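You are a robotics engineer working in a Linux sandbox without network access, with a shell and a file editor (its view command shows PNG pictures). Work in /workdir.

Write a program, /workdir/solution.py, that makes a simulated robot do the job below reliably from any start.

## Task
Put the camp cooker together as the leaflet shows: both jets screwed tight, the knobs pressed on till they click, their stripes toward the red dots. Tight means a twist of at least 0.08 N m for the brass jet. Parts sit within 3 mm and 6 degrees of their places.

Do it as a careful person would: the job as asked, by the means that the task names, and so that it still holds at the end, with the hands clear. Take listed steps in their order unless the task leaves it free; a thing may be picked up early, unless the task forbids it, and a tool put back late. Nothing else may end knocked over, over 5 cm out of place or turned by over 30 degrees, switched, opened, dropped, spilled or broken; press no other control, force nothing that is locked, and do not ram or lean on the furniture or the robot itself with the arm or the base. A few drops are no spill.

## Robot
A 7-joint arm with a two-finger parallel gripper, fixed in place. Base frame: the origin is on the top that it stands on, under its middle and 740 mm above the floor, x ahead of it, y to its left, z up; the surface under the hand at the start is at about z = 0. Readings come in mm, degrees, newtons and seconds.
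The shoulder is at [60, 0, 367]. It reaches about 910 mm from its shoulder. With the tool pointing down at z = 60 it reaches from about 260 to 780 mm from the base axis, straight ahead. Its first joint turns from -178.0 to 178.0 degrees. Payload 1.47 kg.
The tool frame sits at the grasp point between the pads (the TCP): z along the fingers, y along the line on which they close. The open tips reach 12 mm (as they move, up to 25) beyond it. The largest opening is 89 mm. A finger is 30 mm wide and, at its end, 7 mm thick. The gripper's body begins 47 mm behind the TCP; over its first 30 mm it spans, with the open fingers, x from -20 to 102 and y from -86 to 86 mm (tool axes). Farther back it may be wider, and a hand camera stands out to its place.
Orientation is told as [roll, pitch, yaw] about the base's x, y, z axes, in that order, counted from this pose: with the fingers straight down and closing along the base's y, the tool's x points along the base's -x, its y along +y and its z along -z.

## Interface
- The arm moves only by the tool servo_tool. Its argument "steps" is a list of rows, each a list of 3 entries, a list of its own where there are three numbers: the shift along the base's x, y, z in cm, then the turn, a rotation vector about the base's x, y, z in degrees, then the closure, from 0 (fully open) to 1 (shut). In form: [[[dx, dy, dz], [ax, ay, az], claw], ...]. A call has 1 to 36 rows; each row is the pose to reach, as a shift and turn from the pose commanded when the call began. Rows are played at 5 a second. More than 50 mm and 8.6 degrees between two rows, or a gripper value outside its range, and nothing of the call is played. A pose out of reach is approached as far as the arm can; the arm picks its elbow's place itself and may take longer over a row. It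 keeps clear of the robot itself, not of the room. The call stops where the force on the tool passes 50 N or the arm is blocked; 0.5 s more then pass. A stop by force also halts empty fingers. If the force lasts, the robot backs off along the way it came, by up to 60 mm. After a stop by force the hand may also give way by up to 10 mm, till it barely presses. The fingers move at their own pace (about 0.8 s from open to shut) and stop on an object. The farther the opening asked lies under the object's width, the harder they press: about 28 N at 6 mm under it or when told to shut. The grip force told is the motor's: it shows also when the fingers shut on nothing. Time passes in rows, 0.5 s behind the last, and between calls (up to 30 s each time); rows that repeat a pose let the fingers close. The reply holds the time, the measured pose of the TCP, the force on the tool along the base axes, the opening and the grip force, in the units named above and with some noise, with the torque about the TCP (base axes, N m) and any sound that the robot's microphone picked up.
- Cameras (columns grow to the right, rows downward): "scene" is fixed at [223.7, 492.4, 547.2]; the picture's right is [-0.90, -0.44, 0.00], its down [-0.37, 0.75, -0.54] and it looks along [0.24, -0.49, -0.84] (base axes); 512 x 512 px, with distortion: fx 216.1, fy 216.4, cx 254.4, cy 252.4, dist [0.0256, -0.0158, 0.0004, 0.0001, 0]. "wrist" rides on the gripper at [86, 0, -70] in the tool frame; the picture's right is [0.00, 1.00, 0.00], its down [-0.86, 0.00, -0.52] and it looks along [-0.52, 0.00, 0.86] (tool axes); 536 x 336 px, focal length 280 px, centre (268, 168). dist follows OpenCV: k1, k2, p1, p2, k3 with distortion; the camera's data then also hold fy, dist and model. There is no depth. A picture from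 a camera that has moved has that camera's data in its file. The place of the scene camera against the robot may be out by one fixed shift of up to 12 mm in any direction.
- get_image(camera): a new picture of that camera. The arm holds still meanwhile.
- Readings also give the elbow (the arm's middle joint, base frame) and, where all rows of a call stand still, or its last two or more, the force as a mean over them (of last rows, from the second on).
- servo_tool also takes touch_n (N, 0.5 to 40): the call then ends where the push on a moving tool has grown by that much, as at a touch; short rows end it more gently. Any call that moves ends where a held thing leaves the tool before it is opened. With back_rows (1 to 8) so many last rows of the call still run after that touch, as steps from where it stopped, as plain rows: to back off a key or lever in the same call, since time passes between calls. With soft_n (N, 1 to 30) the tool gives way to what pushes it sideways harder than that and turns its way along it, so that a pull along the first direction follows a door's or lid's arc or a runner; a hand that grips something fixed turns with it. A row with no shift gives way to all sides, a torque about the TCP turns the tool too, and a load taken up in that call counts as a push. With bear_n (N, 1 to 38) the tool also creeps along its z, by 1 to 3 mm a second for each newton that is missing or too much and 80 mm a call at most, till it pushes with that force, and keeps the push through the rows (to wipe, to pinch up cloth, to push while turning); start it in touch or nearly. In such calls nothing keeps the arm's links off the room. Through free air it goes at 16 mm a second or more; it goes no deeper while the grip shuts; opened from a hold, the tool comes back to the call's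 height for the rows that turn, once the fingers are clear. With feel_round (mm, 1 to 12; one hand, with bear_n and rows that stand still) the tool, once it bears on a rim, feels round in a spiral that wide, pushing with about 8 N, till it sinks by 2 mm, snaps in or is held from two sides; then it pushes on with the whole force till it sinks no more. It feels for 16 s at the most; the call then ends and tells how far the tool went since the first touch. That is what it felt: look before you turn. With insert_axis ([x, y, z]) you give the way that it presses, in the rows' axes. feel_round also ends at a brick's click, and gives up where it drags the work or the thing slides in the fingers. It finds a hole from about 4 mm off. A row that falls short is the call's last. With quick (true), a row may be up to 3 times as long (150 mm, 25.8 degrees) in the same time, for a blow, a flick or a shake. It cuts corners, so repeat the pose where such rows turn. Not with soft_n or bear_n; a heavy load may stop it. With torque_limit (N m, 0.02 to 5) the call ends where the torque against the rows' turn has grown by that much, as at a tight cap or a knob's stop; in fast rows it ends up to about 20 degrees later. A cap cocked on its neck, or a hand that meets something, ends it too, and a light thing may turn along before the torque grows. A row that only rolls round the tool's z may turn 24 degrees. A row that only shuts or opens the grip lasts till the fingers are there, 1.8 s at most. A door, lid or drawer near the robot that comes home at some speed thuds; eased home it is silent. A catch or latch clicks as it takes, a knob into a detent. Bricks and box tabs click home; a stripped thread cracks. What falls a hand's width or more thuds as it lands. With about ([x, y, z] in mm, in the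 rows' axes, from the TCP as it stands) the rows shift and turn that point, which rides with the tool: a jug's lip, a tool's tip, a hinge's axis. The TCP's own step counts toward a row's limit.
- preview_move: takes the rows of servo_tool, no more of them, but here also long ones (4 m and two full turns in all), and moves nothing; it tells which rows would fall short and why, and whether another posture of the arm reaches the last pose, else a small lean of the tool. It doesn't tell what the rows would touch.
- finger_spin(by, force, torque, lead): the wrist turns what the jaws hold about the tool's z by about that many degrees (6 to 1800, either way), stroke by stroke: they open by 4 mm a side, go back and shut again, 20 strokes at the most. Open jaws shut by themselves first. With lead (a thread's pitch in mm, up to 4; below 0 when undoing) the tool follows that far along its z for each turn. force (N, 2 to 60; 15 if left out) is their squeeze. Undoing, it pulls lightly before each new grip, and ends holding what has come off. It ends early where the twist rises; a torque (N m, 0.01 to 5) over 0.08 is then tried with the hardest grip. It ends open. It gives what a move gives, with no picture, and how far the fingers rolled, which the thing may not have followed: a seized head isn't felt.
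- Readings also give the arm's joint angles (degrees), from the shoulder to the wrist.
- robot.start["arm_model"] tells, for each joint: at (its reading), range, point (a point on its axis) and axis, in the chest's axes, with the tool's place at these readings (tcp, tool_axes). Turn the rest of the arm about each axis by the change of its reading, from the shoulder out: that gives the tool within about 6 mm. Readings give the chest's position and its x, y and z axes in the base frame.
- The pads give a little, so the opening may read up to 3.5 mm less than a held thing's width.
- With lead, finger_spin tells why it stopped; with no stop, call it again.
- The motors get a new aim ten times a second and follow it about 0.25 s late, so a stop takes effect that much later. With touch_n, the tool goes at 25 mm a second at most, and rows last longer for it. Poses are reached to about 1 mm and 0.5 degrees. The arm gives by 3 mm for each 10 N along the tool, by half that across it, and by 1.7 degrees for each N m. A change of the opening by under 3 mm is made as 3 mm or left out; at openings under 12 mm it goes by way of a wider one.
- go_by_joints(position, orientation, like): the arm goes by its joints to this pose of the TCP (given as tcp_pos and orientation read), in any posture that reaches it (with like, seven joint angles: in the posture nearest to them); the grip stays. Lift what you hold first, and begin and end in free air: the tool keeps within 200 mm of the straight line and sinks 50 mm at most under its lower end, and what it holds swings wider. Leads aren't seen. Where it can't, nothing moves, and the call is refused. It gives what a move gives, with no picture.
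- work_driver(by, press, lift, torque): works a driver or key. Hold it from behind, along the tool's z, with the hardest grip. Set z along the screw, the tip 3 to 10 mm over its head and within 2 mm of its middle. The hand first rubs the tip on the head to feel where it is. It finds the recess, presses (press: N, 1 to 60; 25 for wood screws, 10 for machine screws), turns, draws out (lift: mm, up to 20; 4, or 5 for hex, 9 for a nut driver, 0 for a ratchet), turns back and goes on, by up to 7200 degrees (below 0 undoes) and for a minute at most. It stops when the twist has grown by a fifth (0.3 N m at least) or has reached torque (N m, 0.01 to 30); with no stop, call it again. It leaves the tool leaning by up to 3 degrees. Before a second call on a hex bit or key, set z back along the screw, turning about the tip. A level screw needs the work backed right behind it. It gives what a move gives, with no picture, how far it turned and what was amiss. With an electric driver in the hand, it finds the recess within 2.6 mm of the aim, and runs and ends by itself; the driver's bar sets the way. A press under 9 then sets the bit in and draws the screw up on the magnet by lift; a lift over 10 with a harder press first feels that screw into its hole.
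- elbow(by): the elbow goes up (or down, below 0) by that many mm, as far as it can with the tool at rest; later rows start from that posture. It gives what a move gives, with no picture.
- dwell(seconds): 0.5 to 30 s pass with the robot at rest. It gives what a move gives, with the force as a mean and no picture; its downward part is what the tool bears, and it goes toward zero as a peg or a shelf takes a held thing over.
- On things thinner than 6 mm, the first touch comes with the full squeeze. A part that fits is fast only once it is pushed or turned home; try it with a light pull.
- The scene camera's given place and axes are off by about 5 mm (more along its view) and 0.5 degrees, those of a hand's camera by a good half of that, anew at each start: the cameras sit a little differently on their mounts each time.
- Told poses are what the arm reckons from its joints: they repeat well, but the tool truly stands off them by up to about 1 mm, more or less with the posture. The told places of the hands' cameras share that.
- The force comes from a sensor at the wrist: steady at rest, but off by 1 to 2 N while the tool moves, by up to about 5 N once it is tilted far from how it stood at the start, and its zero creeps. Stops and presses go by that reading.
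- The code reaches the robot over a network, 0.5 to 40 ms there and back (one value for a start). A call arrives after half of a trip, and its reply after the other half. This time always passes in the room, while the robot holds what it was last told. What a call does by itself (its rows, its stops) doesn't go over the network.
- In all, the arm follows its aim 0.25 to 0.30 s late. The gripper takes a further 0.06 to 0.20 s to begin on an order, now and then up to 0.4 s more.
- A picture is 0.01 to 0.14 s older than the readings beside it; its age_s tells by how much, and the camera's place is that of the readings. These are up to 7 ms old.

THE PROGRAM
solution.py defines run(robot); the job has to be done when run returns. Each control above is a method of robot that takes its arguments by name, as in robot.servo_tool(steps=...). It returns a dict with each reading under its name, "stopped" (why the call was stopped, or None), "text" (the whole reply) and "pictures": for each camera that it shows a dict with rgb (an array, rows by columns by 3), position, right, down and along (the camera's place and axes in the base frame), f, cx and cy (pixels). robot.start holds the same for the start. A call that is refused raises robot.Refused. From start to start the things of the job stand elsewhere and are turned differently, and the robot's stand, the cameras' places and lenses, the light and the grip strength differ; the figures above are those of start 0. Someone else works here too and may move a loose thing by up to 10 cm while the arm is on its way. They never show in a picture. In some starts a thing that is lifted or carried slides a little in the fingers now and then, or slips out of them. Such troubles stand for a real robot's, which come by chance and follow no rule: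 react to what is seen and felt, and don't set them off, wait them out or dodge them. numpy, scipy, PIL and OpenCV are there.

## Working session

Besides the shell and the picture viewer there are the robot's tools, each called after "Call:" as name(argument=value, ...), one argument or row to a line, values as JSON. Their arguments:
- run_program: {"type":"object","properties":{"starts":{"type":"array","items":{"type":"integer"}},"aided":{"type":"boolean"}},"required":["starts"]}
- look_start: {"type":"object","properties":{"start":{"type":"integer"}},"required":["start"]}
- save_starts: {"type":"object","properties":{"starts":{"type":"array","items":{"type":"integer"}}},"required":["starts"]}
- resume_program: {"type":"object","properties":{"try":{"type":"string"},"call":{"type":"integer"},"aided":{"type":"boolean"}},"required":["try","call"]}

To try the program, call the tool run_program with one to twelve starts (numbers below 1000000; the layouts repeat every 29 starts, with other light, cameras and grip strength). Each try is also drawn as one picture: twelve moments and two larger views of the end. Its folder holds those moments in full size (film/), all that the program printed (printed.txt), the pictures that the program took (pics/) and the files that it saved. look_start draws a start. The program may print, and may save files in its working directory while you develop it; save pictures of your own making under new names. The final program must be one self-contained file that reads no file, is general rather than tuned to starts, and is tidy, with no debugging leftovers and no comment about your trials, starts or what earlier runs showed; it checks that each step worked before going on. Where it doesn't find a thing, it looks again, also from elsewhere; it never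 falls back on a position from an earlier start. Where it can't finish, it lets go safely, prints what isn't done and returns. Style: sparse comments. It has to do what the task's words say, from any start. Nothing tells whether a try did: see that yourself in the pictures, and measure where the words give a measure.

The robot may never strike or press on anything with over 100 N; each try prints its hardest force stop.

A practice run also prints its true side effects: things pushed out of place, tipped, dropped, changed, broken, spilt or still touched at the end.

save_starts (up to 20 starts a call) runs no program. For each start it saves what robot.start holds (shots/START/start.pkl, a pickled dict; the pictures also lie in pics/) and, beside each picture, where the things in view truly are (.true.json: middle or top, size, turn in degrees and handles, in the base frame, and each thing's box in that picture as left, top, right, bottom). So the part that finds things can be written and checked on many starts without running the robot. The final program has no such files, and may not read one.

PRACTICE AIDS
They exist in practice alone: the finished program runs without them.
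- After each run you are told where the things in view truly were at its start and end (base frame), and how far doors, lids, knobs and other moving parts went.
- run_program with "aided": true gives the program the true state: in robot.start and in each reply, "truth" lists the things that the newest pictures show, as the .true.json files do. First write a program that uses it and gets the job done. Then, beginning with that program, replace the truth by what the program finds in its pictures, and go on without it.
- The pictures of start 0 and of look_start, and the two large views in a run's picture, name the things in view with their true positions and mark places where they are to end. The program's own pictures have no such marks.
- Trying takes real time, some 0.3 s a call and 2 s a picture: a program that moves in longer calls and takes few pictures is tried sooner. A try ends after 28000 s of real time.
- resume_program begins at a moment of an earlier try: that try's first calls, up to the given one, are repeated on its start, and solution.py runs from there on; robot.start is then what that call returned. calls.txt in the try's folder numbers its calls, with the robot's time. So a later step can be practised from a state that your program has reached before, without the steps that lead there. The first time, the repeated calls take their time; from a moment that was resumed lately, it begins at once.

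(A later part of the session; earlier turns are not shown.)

```bash
cd /workdir && cat src/h_job.py
```

```text
# ---------------------------------------------------------------- the job

STEPS = ([(kind, upright(x, y, z, yaw)) for kinds, y, z, yaw in (
    ((JET, JET), BURNER_Y, 69, 0), ((DISH, DISH), BURNER_Y, DECK, 0), (RINGS, BURNER_Y, 57.3, 0), (CAPS, BURNER_Y, 84.7, 0),
    ((SUPPORT, SUPPORT), BURNER_Y, DECK, 0), ((KNOB, KNOB), SPINDLE_Y, 57.5, 90)) for kind, x in zip(kinds, SIDES)]
    + [(SHIELD, upright(x, y, DECK, yaw)) for x, y, yaw in SLOTS])
OFFSETS = np.array([(x, y, 0) for x in np.arange(-4, 4.1, 0.4) for y in np.arange(-5.2, 5.3, 0.4)])
# A load: its kind, its frame in the tool's, its width, and the pose in which it was taken.
Load = namedtuple('Load', 'kind held width source')


class Job:
    def __init__(self, robot):
        self.robot, self.arm = robot, Arm(robot)
        self.mount, self.case, self.leaflet = np.zeros(9), None, None
        self.loose, self.table, self.rack = [], [], []
        self.todo, self.done = list(STEPS), []
        self.load, self.astray, self.lost, self.fresh = None, None, True, False

    def look(self):
        view = View(self.robot.get_image(camera='wrist')['pictures']['wrist'], self.arm.tool, self.arm.width)
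        view.correct(self.mount)
        return view

    def blocks(self, without=None):
        rows = [np.array(STAND_BLOCKS, float)] + [blocks_at(RACK_BLOCKS, frame) for frame in self.rack]
        rows += [blocks_at(part.kind.blocks, part.frame) for part in self.loose if part is not without]
        if self.case:
            rows += [blocks_at(CASE_BLOCKS, self.case)] + [blocks_at(kind.blocks, self.case * seat) for kind, seat in self.done]
        if self.leaflet:
            rows.append(blocks_at(LEAFLET_BLOCKS, self.leaflet))
        return np.vstack(rows)

    def missing(self):
        """The kinds of the parts whose places aren't known."""
        kinds = [kind for kind, _ in self.todo]
        known = [part.kind for part in (*self.loose, self.load) if part]
        return [kind for kind in kinds if kinds.count(kind) > known.count(kind)]

    def travel(self, goal):
        """A load goes slowly, low and over bare table, so that it comes to no harm if it slips."""
        arm, load, blocks = self.arm, self.load, self.blocks()
        centre, points, gait = np.zeros(3), hand_points(max(arm.width, 89 * (1 - arm.claw))), EMPTY
        if load:
            centre, points = load.held.place(BODIES[load.kind].middle), np.vstack([points, load.held.place(load.kind.points)])
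            gait = LADEN._replace(over=LADEN.over + load.kind.sag, berth=LADEN.berth + max(load.kind.half))
        elif self.astray is not None:
            blocks = np.vstack([blocks, (*self.astray[:2], 0, 0, 0, 110, ground(self.case, self.astray) + 85)])
        gait = gait._replace(floor=max([gait.floor] + [kind.height + 30 for kind in self.missing()]))
        arm.glide(route(arm.pose, eased(goal), centre, points, blocks, gait), gait.step)

    # ------------------------------------------------------------ looking round

    def look_round(self):
        """Pictures of the whole table from above: an outer arc and an inner one."""
        arm, views = self.arm, []
        side = 1 if polar(arm.tool.p)[1] < 0 else -1
        arm.follow(rise(arm.pose, 370))
        for radius, z, lean, bearings in ((470, 370, -28, np.linspace(-76, 76, 5)), (390, 330, -5, np.linspace(70, -70, 5))):
            for bearing in side * bearings:
                arm.hop(Pose(from_polar(radius, bearing, z), bearing, lean))
                views.append(self.look())
        return views

    def look_from(self, pose):
        self.travel(raised(pose, max(clear_height(pose, hand_points(self.arm.width), self.blocks(), EMPTY) - pose.p[2], 0)))
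        return self.look()

    def look_at(self, point):
        """Close pictures of a point from several sides."""
        bearing, side, views = polar(point)[1], -100 if twist(self.arm.pose) < -30 else 100, []
        for heading, lean, height in ((side, -10, 170), (0, -20, 190), (0, 10, 130), (-side, -10, 170)):
            R = axes(bearing + heading, lean)
            camera, sight = R @ [86, 0, -70], R @ [-0.39, 0, 0.93]
            views.append(self.look_from(Pose(point + sight * (height + camera[2]) / sight[2] - camera, bearing + heading, lean)))
        return views

    def look_at_case(self, case):
        """The pictures also tell how the camera sits on its mount."""
        views = self.look_at(case.p + DECK * UP)
        found = [(view, frame) for view in views for frame, merit in [find_case([view], [case])] if merit > 0.25]
        if len(found) < 3:
            raise Trouble('the cooker does not show clearly')
        views, frames = zip(*found)
        self.case, self.mount = calibrate(case_shape, frames, views)
        return list(views)

    def survey(self):
        """Finds the cooker, the leaflet and the parts that are still to be fitted."""
        self.arm.jaws(89)
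        views = self.look_round()
        top = TopView(views, (150, -500), (850, 500))
        guesses = [peak * upright(0, 0, 0, yaw) * upright(0, -BURNER_Y) for _, peak in top.peaks(SOCKETS, 2) for yaw in (0, 180)]
        case, merit = find_case(views, guesses + [self.case] * bool(self.case))
        if merit < 0.2:
            raise Trouble('the cooker was not found')
        settled = self.mount.any() and close_to(case, self.case, 5, 1.5)
        self.case = self.case if settled else case
        self.leaflet = self.find_leaflet(top)
        if not settled:
            views += self.look_at_case(case)
            for view in views:
                view.correct(self.mount)
        top = TopView(views, (-150, -750), (850, 750))
        self.loose = find_parts(top, [kind for kind, _ in self.todo], self.open_table(top))
        self.table += [part.frame.p for part in self.loose] + [self.case.p]
        if self.leaflet:
            self.table += list(self.leaflet.place([(-200, 60, 0), (200, 60, 0)]))
        self.rack += [part.frame for part in self.loose if part.kind is SHIELD]
        self.lost, self.fresh = False, True
        if len(self.loose) == len(self.todo):
            self.astray = None

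    def find_leaflet(self, top):
        x = top.points[..., 0]
        peaks = top.peaks(LEAFLET, 1, (x > 400) & (x < 680) & self.open_table(top, leaflet=False))
        return peaks[0][1] if peaks else self.leaflet

    def open_table(self, top, leaflet=True):
        points = np.insert(top.points, 2, 0, axis=-1)
        taken = np.all(np.abs(self.case.local(points)[..., :2]) < [186, 110], axis=-1)
        taken |= (points[..., 0] < 130) & (np.abs(points[..., 1] - 42) < 167)
        if leaflet and self.leaflet:
            x, y, _ = np.moveaxis(self.leaflet.local(points), -1, 0)
            taken |= (np.abs(x) < 212) & (y > 0)
        return ~taken

    def find_again(self, part, view):
        """Where the part is now; it may have been moved a little way."""
        kind = part.kind
        fits = [fit(kind.shape, part.frame * upright(0, aside), [view], (5, 5, 0, 0, 0, 6 * bool(kind.symmetry)), reaches)
                for aside in (0, -2, 2) for reaches in ((10, 7, 5, 3, 2, 1.5), (4, 3, 2, 1.5))]
        frame, share = max(fits, key=lambda found: found[1])
        if share > 0.6 and (kind is not KNOB or stripe_light(frame, [view]) > 0.4):
            return frame
        if kind is SHIELD:
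            if share > 0.3 and (self.fresh or share > 0.4 and close_to(part.frame, frame, 3.5, 1.5)):
                return frame
            raise Lost('the shields are not where they were')
        top = TopView([view], part.frame.p[:2] - 190, part.frame.p[:2] + 190)
        others = [other.frame.p for other in self.loose if other is not part]
        found = [new.frame for new in find_parts(top, [kind] * 4, self.open_table(top))
                 if all(np.linalg.norm((new.frame.p - p)[:2]) > 15 for p in others)]
        if not found:
            raise Lost(f'the {kind.name} is not where it was')
        return min(found, key=lambda frame: np.linalg.norm(frame.p - part.frame.p))

    def spot(self, views, point, reach):
        (kind, seat), known = self.todo[0], self.loose + [Part(kind, self.case * seat) for kind, seat in self.done]
        return find_stray(kind, views, point, reach, self.case, known, self.case * seat)

    def seek(self, kind, point):
        """Looks closely round a point, and again where the part seems to lie; returns (merit, frame, views)."""
        for reach in (210, 40):
            views = self.look_at(point * [1, 1, 0] + (ground(self.case, point) + 10) * UP)
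            merit, frame = self.spot(views, point, reach)
            point, before = frame.place(BODIES[kind].middle) if frame else point, point
            if np.linalg.norm((point - before)[:2]) < 45:
                break
        return merit, frame, views

    def search(self, kind):
        """Finds a part that has fallen or gone missing, however it lies; one that stands ready is noted as loose."""
        self.arm.jaws(89)
        merit, frame, views = (0, None, []) if self.astray is None else self.seek(kind, self.astray)
        if merit < 1.25:
            _, guess = self.spot(self.look_round(), np.array([300.0, 0, 0]), 700)
            if guess:
                merit, frame, views = max((merit, frame, views), self.seek(kind, guess.p), key=lambda found: found[0])
        if merit < 0.8:
            raise Trouble(f'no {kind.name} was found')
        racked = kind is SHIELD and any(np.linalg.norm(frame.p - slot.p) < 45 for slot in self.rack)
        self.astray, rest = frame.place(BODIES[kind].middle), RACK_FLOOR * racked
        if frame.tilt < 9 and abs(frame.p[2] - rest) < 3.5:
            self.loose.append(Part(kind, measure(kind, upright(*frame.p[:2], rest, frame.yaw), views)[0]))
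            self.astray = None
        return frame

    # ------------------------------------------------------------ taking a part

    def choose(self, kind, seat):
        parts = [part for part in self.loose if part.kind is kind]
        plans = [plan_seating(part, seat, self.blocks(part)) for part in parts]
        if kind is SHIELD and all(plan.hold is None for plan in plans):
            plans = [plan_move(part, seat, self.blocks(part), kind.spare_holds, kind.leans) for part in parts]
        elif kind is not SHIELD and min(plan.cost for plan in plans) > 2 * DETOUR:
            plans += [plan_detour(part, seat, self.blocks(part), self.table) for part in parts]
        return min(plans, key=lambda plan: plan.cost)

    def approach(self, kind, seat):
        """Stands over a part of the kind, and returns a plan that fits where the part is seen now."""
        for _ in range(4):
            plan = self.choose(kind, seat)
            if plan.hold is None:
                return plan
            self.arm.claw = 1 - (plan.hold.width + kind.slack) / 89
            pose = grasp_pose(plan.hold, plan.part.frame, plan.take, plan.lean)
            self.travel(side_look(plan.part.frame) if kind is SHIELD else raised(pose, 65))
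            part = Part(kind, self.find_again(plan.part, self.look()))
            self.loose = [part if other is plan.part else other for other in self.loose]
            if close_to(plan.part.frame, part.frame, 8, 10):
                return plan._replace(part=part)
        raise Trouble(f'the {kind.name} is seen in a different place each time')

    def take(self, plan):
        kind, pose = plan.part.kind, grasp_pose(plan.hold, plan.part.frame, plan.take, plan.lean)
        if kind is SHIELD:
            self.travel(raised(pose, 70))
        self.arm.line(raised(pose, kind.height - plan.hold.tips + 8))
        self.grip(plan)

    def shut(self, kind, frame, width, tolerance=2.5):
        """Shuts the fingers on a part at the frame."""
        arm = self.arm
        arm.jaws(80 * (width > 80))
        arm.play([arm.pose])
        if abs(arm.width - width) > tolerance:
            raise Trouble(f'the {kind.name} was not gripped')
        self.load = Load(kind, arm.tool.inverse() * frame, arm.width, arm.pose)

    def grip(self, plan):
        """Goes down over the part, grips it, sees how it sits in the fingers and lifts it."""
        arm, (kind, before) = self.arm, plan.part
        pose = grasp_pose(plan.hold, before, plan.take, plan.lean)
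        self.loose, self.astray, self.fresh = [part for part in self.loose if part is not plan.part], before.p, False
        if arm.touch(pose, 3):
            raise Lost(f'something is in the way of the {kind.name}')
        self.shut(kind, before, plan.hold.width)
        view = self.look()
        after, share = fit(kind.shape, before, [view], (1, 1, 0, 0, 0, 2 * bool(kind.symmetry)), (6, 4, 3, 2, 1.5))
        first, second, meant = view.tool.local(before.p), view.tool.local(after.p), tool_at(pose).inverse() * before
        x, _, z = first if share < 0.6 else second if abs(second[0] - first[0]) > 1.5 else (first + second) / 2
        self.load = self.load._replace(held=arm.tool.inverse() * view.tool * Frame(np.array([x, meant.p[1], z]), meant.R))
        away = max(0, 8 - gap(np.array(STAND_BLOCKS, float), before.place(kind.points)))
        arm.line(raised(shifted(pose, away * unit(polar(pose.p)[1])), 26 if kind is SHIELD else 5), 8)

    def let_go(self):
        """Opens a little and draws back upward; returns the frame at which the part was left."""
        arm, load = self.arm, self.load
        frame, self.load = arm.tool * load.held, None
        self.astray = frame.place(BODIES[load.kind].middle)
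        arm.jaws(load.width + load.kind.slack)
        top = frame.place(load.kind.points)[:, 2].max()
        arm.play(straight(arm.pose, raised(arm.pose, max(top + 6 - lowest(arm.pose, hand_points(arm.width)), 0)), 10))
        return frame

    def set_down(self, pose):
        self.travel(raised(pose, 40))
        self.arm.touch(raised(pose, -4), 3)
        return self.let_go()

    # ------------------------------------------------------------ fitting a part

    def pose_at(self, seat, heading, lean):
        """The tool's pose, near the given heading and lean, that stands the held part at the seat."""
        kind, held = self.load.kind, self.load.held
        R = axes(heading, lean) @ held.R
        lean -= np.degrees(np.arcsin(R[:, 2] @ unit(heading)))
        if kind.symmetry:
            heading -= wrap(Frame(seat.p, R).yaw - seat.yaw, kind.symmetry)
        return Pose(seat.p - axes(heading, lean) @ held.p, heading, lean)

    def holding(self):
        return self.load is not None and self.arm.width > max(self.load.width - 2.5, 0.8)

    def check_load(self, view):
        """The part may have slid down or swung aside in the fingers."""
        load, tool = self.load, self.arm.tool
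        if not self.holding():
            raise Trouble(f'the {load.kind.name} slipped out of the fingers')
        pads = upright(*tool.place([0, 0, 15]), self.arm.pose.heading)
        frame, share = fit(load.kind.shape, tool * load.held, [view], (0, 1, 4, 0, 0, 0), (8, 6, 4, 3, 2, 1.5), pads)
< truncated lines 275-299 >
...ht over the aim."""
        arm, calm = self.arm, self.arm.force
        for _ in range(5):
            if not arm.touch(raised(aim, -6), 1.0, 3.0):
                raise Trouble(f'the {self.load.kind.name} meets nothing at its seat')
            height, push = arm.tool.p[2] - aim.p[2], (arm.force - calm) * [1, 1, 0]
            if not 2 < height < self.load.kind.entry - 1.2 or np.linalg.norm(push) < 0.7:
                break
            aim = aim._replace(p=arm.tool.p - height * UP + 0.8 * push / np.linalg.norm(push))
            arm.follow([raised(aim, height)] * 2)
        return height

    def lower(self, pose):
        """Lowers the held part into its seat; where it catches, tries the likeliest offset not yet tried."""
        arm, kind = self.arm, self.load.kind
        R = turn('z', pose.heading)
        likely = np.exp(-0.5 * ((OFFSETS / [1.5, 2.5 if kind is SHIELD else 1.2, 1]) ** 2).sum(1))
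        height = kind.entry + 7
        for _ in range(16):
            aim = shifted(pose, R @ OFFSETS[likely.argmax()])
            arm.line(raised(aim, height))
            caught = self.sink(aim)
            if caught < min(kind.entry / 2, 5 + kind.sag):
                return
            reached = (arm.tool.p - pose.p) @ R
            likely *= 1 - 0.9 * np.exp(-0.5 * (((OFFSETS - reached) / [0.8, 1.5 if kind is SHIELD else 0.8, np.inf]) ** 2).sum(1))
            height = max(caught, kind.entry) + 3
            arm.follow([raised(arm.pose, height - caught)])
        raise Trouble(f'the {kind.name} does not go into its seat')

    def thread(self, pose):
        """Feels the held part onto its stud or spindle."""
        arm, kind = self.arm, self.load.kind
        for offset in ((0, 0), (3, 0), (-3, 0), (0, 3), (0, -3)):
            arm.line(shifted(pose, turn('z', pose.heading) @ [*offset, kind.entry + 4]), 8)
            found = arm.feel()
            if not self.holding():
                raise Trouble(f'the {kind.name} slipped out of the fingers')
            aside, height = np.linalg.norm((arm.tool.p - pose.p)[:2]), arm.tool.p[2] - pose.p[2]
            if found and aside < 5.5 and -4 < height < 5.5 or arm.touch(raised(arm.pose, kind.entry + 4 - height), 1.5, 8):
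                return
        raise Trouble(f'the {kind.name} does not go onto its seat')

    def screw(self, place):
        """Grips the jet by its top, so that the fingertips stay off the burner as it goes down."""
        arm, self.load, self.astray = self.arm, None, place.p
        for tips in (9, 7.5, 6.5, 6.5, 6.5):
            arm.jaws(25)
            arm.line(Pose(np.array([*arm.pose.p[:2], place.p[2] + tips + finger_reach(16)]), arm.pose.heading, 0.0))
            reply = arm.read(self.robot.finger_spin(by=720, lead=1.0, torque=0.12))
            arm.aim, arm.claw = arm.tool, 1 - arm.width / 89
            if 'twist' in (reply['stopped'] or ''):
                self.note_done()
                arm.jaws(34)
                return arm.follow(rise(arm.pose, arm.pose.p[2] + 40))
        raise Trouble('the jet does not get tight')

    def press(self):
        """Presses the knob on; if no click was heard, a light pull tells whether it is fast."""
        arm, pose = self.arm, self.arm.pose
        for depth in range(1, 20):
            if 'snap' in arm.heard or arm.force[2] > 41 or arm.play([raised(pose, -depth)]):
                break
        arm.line(pose, 4)
        if 'snap' not in arm.heard and not arm.touch(raised(pose, 8), 1, 6):
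            raise Trouble('the knob does not click')

    def note_done(self):
        self.done.append(self.todo.pop(0))
        self.astray = None

    def seat(self, plan, seat):
        arm, kind = self.arm, plan.part.kind
        heading = plan.seat.yaw + plan.leave + plan.hold.heading
        self.travel(raised(self.pose_at(self.case * seat, heading, plan.lean), kind.entry + kind.sag + 20))
        view = self.look()
        self.check_load(view)
        self.check_case(view)
        arm.heard, place = '', self.case * seat
        if kind is SHIELD:
            self.gauge(self.pose_at(place, heading, plan.lean))
        (self.thread if kind in (JET, KNOB) else self.lower)(self.pose_at(place, heading, plan.lean))
        if kind is JET:
            return self.screw(place)
        if kind is KNOB:
            self.press()
        self.let_go()
        self.note_done()
        arm.follow(rise(arm.pose, arm.pose.p[2] + 35))
        if kind is not KNOB and not self.looks_seated(kind, place):
            self.todo.insert(0, self.done.pop())
            self.astray = place.p
            raise Trouble(f'the {kind.name} does not seem to sit in its place')

    def looks_seated(self, kind, place):
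        if kind is SHIELD:
            outward = place.R[:, 1] * np.sign((place.p - self.case.p) @ place.R[:, 1])
            return face_tint(place, self.look_from(shifted(self.arm.pose, 65 * outward))) > 0.1
        frame, share = fit(kind.shape, place, [self.look()], (3, 3, 0, 0, 0, 4 * bool(kind.symmetry)), (8, 5, 3, 2, 1.5))
        return share > 0.4 and close_to(place, frame, 2.7, 5)

    def steady(self, seat):
        """Where a shield has tipped to one side of its slot, a finger eases its bead back."""
        arm, place, opening = self.arm, self.case * seat, 28
        plan = plan_move(Part(SHIELD, place), place, self.blocks(), [Hold(0, 0, 75, 0, opening - SHIELD.slack, 0)], SHIELD.leans)
        if plan.hold is None:
            return
        over = raised(grasp_pose(plan.hold, place, plan.take, plan.lean), 50)
        arm.claw = 1 - opening / 89
        self.travel(over)
        view, beyond, side = self.look(), 1.4, 0
        self.check_case(view)
        place = self.case * seat
        low = grasp_pose(plan.hold, place, plan.take, plan.lean)
        for _ in range(6):
            aside = bead_offset(place, view)
            if aside is None or abs(aside) < 4:
                return
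            beyond, side = beyond + 0.8 * side * np.sign(aside), np.sign(aside)
            arm.line(raised(low, 15))
            if not arm.touch(low, 4):
                arm.line(shifted(low, -side * (opening / 2 - 3 + beyond) * place.R[:, 1]), 1)
                arm.line(low, 3)
            arm.line(over)
            view = self.look()

    # ------------------------------------------------------------ setting a fallen part right

    def load_points(self):
        return np.vstack([hand_points(self.arm.width), self.load.held.place(BODIES[self.load.kind].corners)])

    def leave_on_table(self, lean, turned):
        pose = plan_rest(self.arm.tool.p, lean, turned, self.load_points(), self.blocks(), self.table)
        if pose is None:
            raise Trouble('there is no free spot on the table')
        self.travel(raised(pose, 45)._replace(lean=max(lean, -10)))
        arm, over = self.arm, self.arm.pose
        if lean < -30:
            arm.hop(over)
        arm.line(raised(pose, 20))
        arm.touch(raised(pose, -4))
        self.let_go()
        arm.line(raised(over, 30))

    def stand_up(self, part):
        arm, regrip = self.arm, plan_regrip(part, self.blocks())
        if regrip.pose is None:
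            return self.drag(part)
        arm.claw = 1 - (regrip.width + 14) / 89
        self.travel(raised(regrip.pose, BODIES[part.kind].size / 2 + 15))
        if arm.touch(regrip.pose, 2) and arm.tool.p[2] > regrip.pose.p[2] + 2.5:
            raise Trouble(f'something is in the way of the fallen {part.kind.name}')
        self.shut(*part, regrip.width, 5)
        if arm.touch(raised(arm.pose, 12), 3, 10):
            self.let_go()
            raise Trouble(f'the fallen {part.kind.name} is caught')
        self.leave_on_table(regrip.lean, regrip.twist)

    def drag(self, part):
        """Draws a part away from what it lies against or too close to."""
        arm, (pose, way) = self.arm, plan_drag(part, self.blocks())
        arm.claw = 1.0
        self.travel(raised(pose, 30))
        arm.touch(raised(pose, -8), 1.5, 3)
        arm.wipe(shifted(arm.pose, way))
        arm.follow(rise(arm.pose, arm.pose.p[2] + 70))
        self.astray = part.frame.place(BODIES[part.kind].middle) + way

    def move_clear(self, part):
        self.loose, self.astray = [other for other in self.loose if other is not part], part.frame.p
        self.arm.jaws(89)
        merit, frame, _ = self.seek(part.kind, part.frame.p)
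        if merit < 0.8:
            raise Lost(f'the {part.kind.name} is not where it was')
        self.drag(Part(part.kind, frame))

    def take_by_edges(self, frame, pose, side):
        """The fingers open only just wide enough, so one first sweeps the bead along while the other rides over the plate."""
        arm, to_bead = self.arm, side * unit(pose.heading + 90)
        low = shifted(pose, 2.8 * UP + 4 * to_bead)._replace(roll=-2.0 * side)
        self.travel(raised(low, 15))
        arm.touch(low, 1.5, 3)
        arm.line(shifted(low, -7 * to_bead), 2)
        arm.line(shifted(pose, 4 * UP - 0.5 * to_bead), 2)
        arm.touch(raised(arm.pose, -8), 1, 3)
        arm.line(raised(arm.pose, 0.8))
        self.shut(SHIELD, frame, 85)
        arm.line(raised(arm.pose, 12), 3)

    def lean_on_wall(self):
        """Leans the shield that is held by its edges against the cooker, with its bead hooked over the slot's rim."""
        arm, pose, out = self.arm, wall_pose(self.case), self.case.R[:, 0]
        uphill = -6 * tool_at(pose).R[:, 1]
        self.travel(shifted(pose, 25 * UP + 20 * out))
        arm.line(shifted(pose, uphill + 8 * out), 5)
        arm.touch(shifted(pose, uphill - 8 * out), 1, 2)
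        arm.touch(shifted(arm.pose, out - uphill), 1, 3)
        self.load, self.astray = None, self.case.place([WALL + 15, WALL_Y, 0])
        arm.jaws(89)
        arm.line(shifted(arm.pose, 30 * out + 2 * UP), 3)
        arm.line(Pose(arm.pose.p + 110 * UP, pose.heading, 0.0))

    def take_leaning(self, frame, seat):
        """Pushes the shield upright by its bead, stands it clear of the wall and takes a deep grip; returns the plan."""
        arm, out = self.arm, self.case.R[:, 0]
        bead, foot = (upright(*frame.place(z * UP)[:2], 0, frame.yaw) for z in (82, 0))
        plan = plan_seating(Part(SHIELD, shifted(foot, 25 * out)), seat, self.blocks())
        if plan.hold is None:
            raise Trouble('there is no room to grip the leaning shield')

        def pose(place, tips):
            return grasp_pose(plan.hold._replace(tips=tips), place, plan.take, plan.lean)

        arm.claw = 1 - 22 / 89
        self.travel(pose(bead, 100))
        arm.touch(pose(bead, SLOT_TOP + 2), 1.5, 3)
        arm.line(pose(shifted(foot, 7 * out), SLOT_TOP + 3), 3)
        arm.line(pose(foot, SLOT_TOP + 3), 3)
        arm.jaws(14)
        arm.touch(pose(foot, 63), 1.5, 3)
        self.shut(SHIELD, foot, 6)
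        arm.line(pose(foot, 67), 3)
        arm.line(pose(plan.part.frame, 67), 5)
        arm.touch(pose(plan.part.frame, 59), 1, 2)
        self.load = None
        arm.jaws(15)
        self.grip(plan)
        return plan

    def rescue_shield(self, frame, seat):
        """Does the next thing that a fallen shield needs to get clear, lean against the cooker, and be seated from there."""
        foot, top = self.case.local(frame.place([0 * UP, 82 * UP]))
        if frame.tilt < 30 and top[0] < WALL < foot[0] - 16 and max(abs(foot[1] - WALL_Y), abs(top[1] - WALL_Y)) < 25:
            return self.seat(self.take_leaning(frame, self.case * seat), seat)
        cost, pose, side = plan_edge_grip(frame, self.blocks())
        if abs(frame.tilt - 89) > 6 or cost == np.inf:
            return self.drag(Part(SHIELD, frame))
        self.take_by_edges(frame, pose, side)
        if side < 0:
            return self.leave_on_table(0.0, 100 * np.sign(twist(pose) or 1))
        self.lean_on_wall()

    def rescue(self, kind, seat):
        frame, place = self.search(kind), self.case * seat
        off = place.inverse() * frame
        if self.astray is None:
            return
        aside = np.linalg.norm(off.place(BODIES[kind].middle)[:2])
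        in_place = aside < (7.5 if kind is SHIELD else 3.5) and off.tilt < 8 and abs(wrap(off.yaw, kind.symmetry or 1)) < 6
        if in_place and kind is JET and off.p[2] < 5.5:
            self.arm.claw = 1 - 25 / 89
            self.travel(Pose(place.p + 50 * UP, polar(place.p)[1], 0.0))
            self.screw(place)
        elif in_place and kind not in (JET, KNOB) and off.p[2] < 3:
            self.note_done()
        elif kind is SHIELD:
            self.rescue_shield(frame, seat)
        else:
            self.stand_up(Part(kind, frame))

    # ------------------------------------------------------------ the order of work

    def advance(self):
        """Does the next thing that the next part needs."""
        kind, seat = self.todo[0]
        if self.lost:
            return self.survey()
        if self.astray is not None or all(part.kind is not kind for part in self.loose):
            return self.rescue(kind, seat)
        place = self.case * seat
        plan = self.approach(kind, place)
        if plan.hold is None:
            return self.move_clear(plan.part)
        self.take(plan)
        if plan.seat is place:
            return self.seat(plan, seat)
        frame = self.set_down(self.pose_at(plan.seat, plan.seat.yaw + plan.leave + plan.hold.heading, plan.lean))
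        self.loose, self.astray = self.loose + [Part(kind, upright(*frame.p[:2], 0, frame.yaw))], None

    def free_hand(self):
        """After a trouble: puts down what is held, or notes where it fell, and rises."""
        arm = self.arm
        arm.untangle()
        if self.holding() and self.load.kind is SHIELD and np.linalg.norm(arm.tool.p - self.load.source.p) > 30:
            self.leave_on_table(0.0, 0.0)
        elif self.holding():
            arm.play(rise(arm.pose, arm.pose.p[2] + 10))
            self.set_down(self.load.source)
        elif self.load:
            self.astray, self.load = arm.tool.place(self.load.held.p), None
        elif arm.claw == 1:
            arm.jaws(arm.width + 12)
        arm.play(rise(arm.pose, arm.pose.p[2] + 50 * (arm.pose.p[2] < 200)))


def run(robot):
    job, trouble, attempts = Job(robot), None, 0
    while job.todo and attempts < 14:
        left = len(job.todo)
        try:
            if trouble:
                job.free_hand()
            trouble = None
            job.advance()
        except (Trouble, robot.Refused) as error:
            trouble = error
            job.lost |= isinstance(error, Lost)
        attempts = 0 if len(job.todo) < left else attempts + 1
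    try:
        job.free_hand()
        for seat in [seat for kind, seat in job.done if kind is SHIELD]:
            job.steady(seat)
    except (Trouble, robot.Refused):
        job.arm.jaws(job.arm.width + 15)
    job.arm.play(rise(job.arm.pose, 300))
    if job.todo:
        print('Not done:', ', '.join(kind.name for kind, _ in job.todo), f'({trouble})' if trouble else '')
```

```bash
cd /workdir && sed -n 270,302p src/h_job.py; cat src/a_arm.py
```

```text
        load, tool = self.load, self.arm.tool
        if not self.holding():
            raise Trouble(f'the {load.kind.name} slipped out of the fingers')
        pads = upright(*tool.place([0, 0, 15]), self.arm.pose.heading)
        frame, share = fit(load.kind.shape, tool * load.held, [view], (0, 1, 4, 0, 0, 0), (8, 6, 4, 3, 2, 1.5), pads)
        _, aside, slide = (frame.p - tool.place(load.held.p)) @ pads.R
        self.note_slide(pads.R @ [0, aside * (share > 0.5), slide * (slide < -1)])

    def note_slide(self, way):
        self.load = self.load._replace(held=shifted(self.load.held, way @ self.arm.tool.R))

    def gauge(self, pose):
        """Feels how low a shield hangs, by setting it down across the walls of its slot."""
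        arm, across = self.arm, raised(pose, SHIELD.entry)._replace(heading=pose.heading + 7)
        arm.line(raised(across, SHIELD.sag + 10))
        if not arm.touch(raised(across, -14), 1.5, 3):
            raise Trouble('the wind shield meets nothing at its slot')
        self.note_slide((across.p - arm.tool.p) * UP)
        arm.line(raised(arm.pose, 6))

    def check_case(self, view):
        start = upright(*self.case.p[:2], 0, self.case.yaw)
        case, share = fit(case_shape, start, [view], (3, 3, 0.5, 0.05, 0.05, 0.5), (8, 5, 3, 2, 1.5))
        if share < 0.28:
            found, merit = find_case([view])
            case = found if merit > 0.15 else start
        self.case = case

    def sink(self, aim):
        """Goes down till the held part rests, giving way to a sloping mouth; returns the tool's height over the aim."""
        arm, calm = self.arm, self.arm.force
        for _ in range(5):
            if not arm.touch(raised(aim, -6), 1.0, 3.0):
"""Assemble the camp cooker with the hand's camera and the wrist's force sensor.

Lengths are in mm and angles in degrees. A tool pose is a point, a heading (the side
that the hand's camera stands out to), a lean about the closing line, toward the camera,
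and a roll to the side.
"""
from collections import namedtuple
from contextlib import suppress

import cv2
import numpy as np
from scipy.ndimage import gaussian_filter1d
from scipy.optimize import least_squares
from scipy.sparse import diags
from scipy.sparse.csgraph import dijkstra
from scipy.spatial.transform import Rotation

UP = np.array([0.0, 0.0, 1.0])
SHOULDER = np.array([60.0, 0.0, 367.0])
POST = np.array([-110.0, 160.0, 0.0])
Pose = namedtuple('Pose', 'p heading lean roll', defaults=[0.0])


class Trouble(Exception):
    """A step did not work."""


class Lost(Trouble):
    """Things are not where they were seen."""


class Frame(namedtuple('Frame', 'p R')):
    """A place and its axes."""

    def place(self, points):
        return np.asarray(points, float) @ self.R.T + self.p

    def local(self, points):
        return (np.asarray(points, float) - self.p) @ self.R

    def __mul__(self, other):
        return Frame(self.place(other.p), self.R @ other.R)

    def inverse(self):
        return Frame(-self.p @ self.R, self.R.T)

    @property
    def yaw(self):
        return np.degrees(np.arctan2(self.R[1, 0], self.R[0, 0]))

    @property
    def tilt(self):
        return np.degrees(np.arccos(min(self.R[2, 2], 1.0)))


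def upright(x, y, z=0.0, yaw=0.0):
    return Frame(np.array([x, y, z], float), turn('z', yaw))


def close_to(a, b, shift, swing):
    change = a.inverse() * b
    return np.linalg.norm(change.p) < shift and abs(change.yaw) < swing


def wrap(angle, period=360.0):
    return (angle + period / 2) % period - period / 2


def turn(axis, angle):
    return Rotation.from_euler(axis, angle, degrees=True).as_matrix()


def unit(angle):
    return np.array([np.cos(np.radians(angle)), np.sin(np.radians(angle)), 0.0])


def axes(heading, lean, roll=0.0):
    return turn('ZYX', [heading, lean, roll]) @ np.diag([1.0, -1.0, -1.0])


def polar(p):
    x, y = p[0] - SHOULDER[0], p[1]
    return np.hypot(x, y), np.degrees(np.arctan2(y, x))


def from_polar(radius, bearing, z):
    return SHOULDER * [1, 1, 0] + radius * unit(bearing) + z * UP


def twist(pose):
    """The roll of the last joint that a pose needs, roughly."""
    return wrap(pose.heading - polar(pose.p)[1])


def raised(pose, dz):
    return shifted(pose, dz * UP)


def shifted(pose, way):
    return pose._replace(p=pose.p + way)


def wrist_point(pose):
    """Where the sixth joint stands when the elbow is upright."""
    z = tool_at(pose).R[:, 2]
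    top = pose.p - 247 * z
    out = unit(polar(top)[1])
    out = out - z * (out @ z)
    return top - 76 * out / np.linalg.norm(out)


def strain(pose):
    """By how much a pose is too near or too far, bends the wrist back, or brings the elbow too close to the stand's post."""
    wrist, z = wrist_point(pose), tool_at(pose).R[:, 2]
    (radius, bearing), span = polar(wrist), np.linalg.norm(wrist - SHOULDER)
    rise = np.arctan2(wrist[2] - SHOULDER[2], radius) + np.arccos(np.clip((span ** 2 - 34700) / (595 * span), -1, 1))
    elbow = from_polar(298 * np.cos(rise), bearing, SHOULDER[2] + 298 * np.sin(rise))
    tool_pitch, forearm_pitch = (np.degrees(np.arctan2(way @ unit(bearing), -way[2])) for way in (z, wrist - elbow))
    return max(0.0, 146 - radius, span - 625, (125 - np.linalg.norm((elbow - POST)[:2])) / 2, 5 * (tool_pitch - forearm_pitch - 66))


def eased(pose):
    """The pose, shifted outward or inward till the arm takes it without strain."""
    step = unit(polar(pose.p)[1]) * (3 if polar(wrist_point(pose))[0] < 380 else -3)
    for _ in range(100):
        if strain(pose) == 0:
            break
        pose = shifted(pose, step)
    return pose


def tool_at(pose):
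    return Frame(pose.p, axes(*pose[1:]))


def pose_of(tool):
    return Pose(tool.p.copy(), *Rotation.from_matrix(tool.R @ np.diag([1, -1, -1])).as_euler('ZYX', degrees=True))


def straight(a, b, step):
    swing = wrap(np.subtract(b[1:], a[1:]))
    n = int(max(np.linalg.norm(b.p - a.p) / step, np.abs(swing).sum() / 8)) + 1
    return [Pose(a.p + (b.p - a.p) * t, *(a[1:] + swing * t)) for t in np.arange(1, n + 1) / n]


class Arm:
    """Plays absolute poses, keeping track of the pose that is commanded."""

    def __init__(self, robot):
        self.robot = robot
        self.claw, self.heard, self.cramped = 0.0, '', False
        self.read(robot.start)
        self.aim = self.tool

    def read(self, reply):
        self.tool = Frame(np.array(reply['tcp_pos'], float), turn('xyz', reply['orientation']) @ np.diag([-1.0, 1.0, -1.0]))
        self.width, self.joints = reply['width'], np.array(reply['joint angles'], float)
        self.force = np.array(reply['wrist_force'], float)
        self.heard += str(reply.get('heard', ''))
        return reply

    @property
    def pose(self):
        return pose_of(self.aim)

    def play(self, poses, **options):
        """Returns why the arm stopped, or None."""
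        tools = [tool_at(pose) for pose in poses]
        for first in range(0, len(tools), 36):
            rows = [[((tool.p - self.aim.p) / 10).tolist(), Rotation.from_matrix(tool.R @ self.aim.R.T).as_rotvec(degrees=True).tolist(),
                     self.claw] for tool in tools[first:first + 36]]
            reply = self.read(self.robot.servo_tool(steps=rows, **options))
            self.aim = tools[first + len(rows) - 1]
            if reply['stopped'] or 'out of reach' in reply['text']:
                self.aim, self.cramped = self.tool, not reply['stopped']
                return reply['stopped'] or 'out of reach'
        return None

    def follow(self, poses):
        stopped = self.play(poses)
        if stopped:
            raise Trouble(stopped)

    def line(self, goal, step=20.0):
        self.follow(straight(self.pose, goal, step) + [goal])

    def touch(self, goal, step=2.0, force=4.0):
        """Moves toward the goal, and tells whether something was in the way."""
        return self.play(straight(self.pose, goal, step), touch_n=force) is not None

    def wipe(self, goal):
        """Moves to the goal while bearing down lightly."""
        self.play(straight(self.pose, goal, 3), bear_n=6)
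        self.aim = self.tool

    def feel(self):
        """Bears down lightly and feels round for a hole; tells whether it found one."""
        rows = [[[0, 0, 0], [0, 0, 0], self.claw]] * 2
        reply = self.read(self.robot.servo_tool(steps=rows, bear_n=9, feel_round=4, insert_axis=[0, 0, -1]))
        self.aim = self.tool
        return 'sank' in (reply['stopped'] or '')

    def hop(self, pose, like=None):
        """Goes by the joints, so that the elbow ends upright."""
        orientation = Rotation.from_matrix(tool_at(pose).R @ np.diag([-1, 1, -1])).as_euler('xyz', degrees=True)
        like = like or [polar(pose.p)[1], -20, 0, 140, 0, 50, -twist(pose)]
        reply = self.read(self.robot.go_by_joints(position=pose.p.tolist(), orientation=orientation.tolist(), like=like))
        self.aim = self.tool if reply['stopped'] else tool_at(pose)
        if reply['stopped']:
            raise Trouble(reply['stopped'])
        self.follow([pose])

    def glide(self, way, step):
        """Follows a way round the robot; the elbow sags sideways in swings and turns, and is set upright again."""
        rows = [row for a, b in zip([self.pose] + way, way) for row in straight(a, b, step)]
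        while rows:
            start = self.pose
            swung = [abs(polar(row.p)[1] - polar(start.p)[1]) > 35 or abs(twist(row) - twist(start)) > polar(row.p)[0] / 4 for row in rows]
            count = swung.index(True) + 1 if any(swung) else len(rows)
            self.follow(rows[:count])
            rows, (first, second, third, *rest) = rows[count:], self.joints.tolist()
            if abs(third) > 14:
                with suppress(self.robot.Refused):
                    self.hop(self.pose, [first + third, second, 0, *rest])

    def untangle(self):
        """Brings the arm back to its usual posture if it has left it; drawing the hand outward frees the elbow from the post."""
        for _ in range(5 * bool(self.cramped or abs(self.joints[2]) > 35 or abs(self.joints[4]) > 85 or self.pose.lean < -35)):
            blocked = self.play(rise(self.pose, 200))
            (radius, bearing), self.cramped = polar(self.tool.p), False
            if not blocked:
                with suppress(self.robot.Refused):
                    return self.hop(eased(Pose(from_polar(max(radius, 340), bearing, 240), bearing, 0.0)))
            self.touch(shifted(self.pose, 35 * np.sign(450 - radius) * unit(bearing) + 10 * UP), 8)

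    def jaws(self, opening):
        self.claw = float(np.clip(1 - opening / 89.0, 0, 1))
        self.play([self.pose])
```

```bash
cd /workdir && ls runs/070_start67; sed -n 135,240p runs/070_start67/log.txt | cut -c1-200
```

```text
calls.txt
film
film.png
log.txt
pics
printed.txt
snap.json
solution.py
[488 #74 988s]     again [ 0.1 -1.8 -0. ] 0.0
[494 #75 1000s]     grip [-0.4 -0.  -0. ] [ 0.  -0.  -0.2] 0.56
[495 #75 1002s]     width 1.9
[498 #76 1009s]     check_load [ 0. -0.  0.] [-0. -0.  0.] 0.62
[498 #76 1009s]     check_case [0.9 0.5 0.2] [0.  0.  0.1] 0.50
[500 #76 1018s]     touch [-0.   0.8 14. ] [-0.2  0.3  0.1] w 1.9
[503 #76 1026s]     touch [ 0.3 -0.3  6.1] [ 0.3  0.5 -0.3] w 1.9
[508 #77 1032s] FACE 0.43 [25 22] [ 86.7  65.9 215.5]
[508 #77 1032s] WIND SHIELD [312.7 390.1] cost 9 lean 0  r464 b57 t54 r356 b26 t64
[512 #78 1037s]     again [ 0.5 -0.8  0. ] -0.3
[518 #79 1049s]     grip [0.6 0.2 0. ] [-0.  -0.   0.5] 0.69
[519 #79 1050s]     width 1.9
[521 #80 1057s]     check_load [-0.   0.9  0.2] [ 0. -0.  0.] 0.12
[521 #80 1057s]     check_case [-0.6 -0.3  0.3] [-0. -0. -0.] 0.38
[523 #80 1060s]     touch [-0.3 -0.3 56.6] [ 0.   0.2 -0.2] w 6.0
[526 #80 1068s]     touch [1.1 0.1 6. ] [ 0.7 -0.1  0.1] w 6.0
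[531 #81 1073s] FACE 0.49 [25 24] [-87.7  62.6 214.4]
[531 #81 1073s] WIND SHIELD [390.4 421.9] cost 11 lean 0  r535 b51 t59 r320 b1 t89
[533 #82 1078s]     again [-2.  -1.7  0. ] -0.4
[541 #83 1092s]     grip [-0.1  0.1 -0. ] [-0.  -0.   0.4] 0.50
[542 #83 1094s]     width 1.9
[547 #84 1104s]     check_load [-0.   0.2  2.2] [0. 0. 0.] 0.44
[547 #84 1104s]     check_case [ 0.3 -0.4  0.3] [-0.  0. -0.] 0.53
[549 #84 1113s]     touch [ 0.7  0.3 12.9] [ 0.2 -0.3  0.1] w 1.9
[552 #84 1121s]     touch [-0.5 -0.3  6.2] [-0.4  0.2  0.1] w 1.9
[557 #85 1128s] FACE 0.43 [25 24] [-87.1  61.9 215.3]
[557 #85 1128s] WIND SHIELD [352.  405.2] cost 0 lean 0  r499 b54 t57 r247 b-18 t19
[562 #86 1136s]     again [ 0.1 -4.8 -0. ] -0.9
[570 #87 1150s]     grip [-0.4  0.   0. ] [-0.   0.  -0.1] 0.31
[571 #87 1152s]     width 1.9
[577 #88 1164s]     check_load [-0.   0.2  2.8] [ 0. -0.  0.] 0.72
[577 #88 1164s]     check_case [-0.4 -0.2  0.1] [ 0.  0. -0.] 0.55
[579 #88 1173s]     touch [ 0.7 -0.2 12.1] [0.4 0.  0.3] w 1.9
[582 #88 1181s]     touch [-0.4 -0.3  6.2] [ 0.1 -0.2 -0.7] w 1.9
[587 #89 1187s] FACE 0.37 [25 24] [ 86.4 -62.7 214.5]
[594 #90 1197s]     check_case [ 1.1 -0.1  0.4] [-0.   0.   0.1] 0.58
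[594 #90 1197s]       bead -6.0 [(array([-0.3, -2.2, 42.1]), 5)]
[600 #91 1206s]       bead -0.5 [(array([-0.2,  0.8, 43.1]), 0)]
[603 #92 1212s]     check_case [-0.4 -0.5  0.5] [-0.  -0.  -0.1] 0.51
[603 #92 1212s]       bead 0.0 [(array([-0.7,  0.2, 43.2]), 0)]
[607 #93 1217s]     check_case [ 0.4 -0.4  0.2] [-0.   0.  -0.1] 0.53
[607 #93 1217s]       bead 1.5 [(array([-1. ,  0.9, 42.9]), 1)]
[610 #94 1224s]     check_case [-0.1  0.1  0.2] [-0.  0.  0.] 0.62
[610 #94 1224s]       bead 5.0 [(array([ 0.5,  2.7, 41.9]), 5)]
[616 #95 1233s]       bead 0.5 [(array([ 0.4, -0.3, 42.9]), 0)]
```

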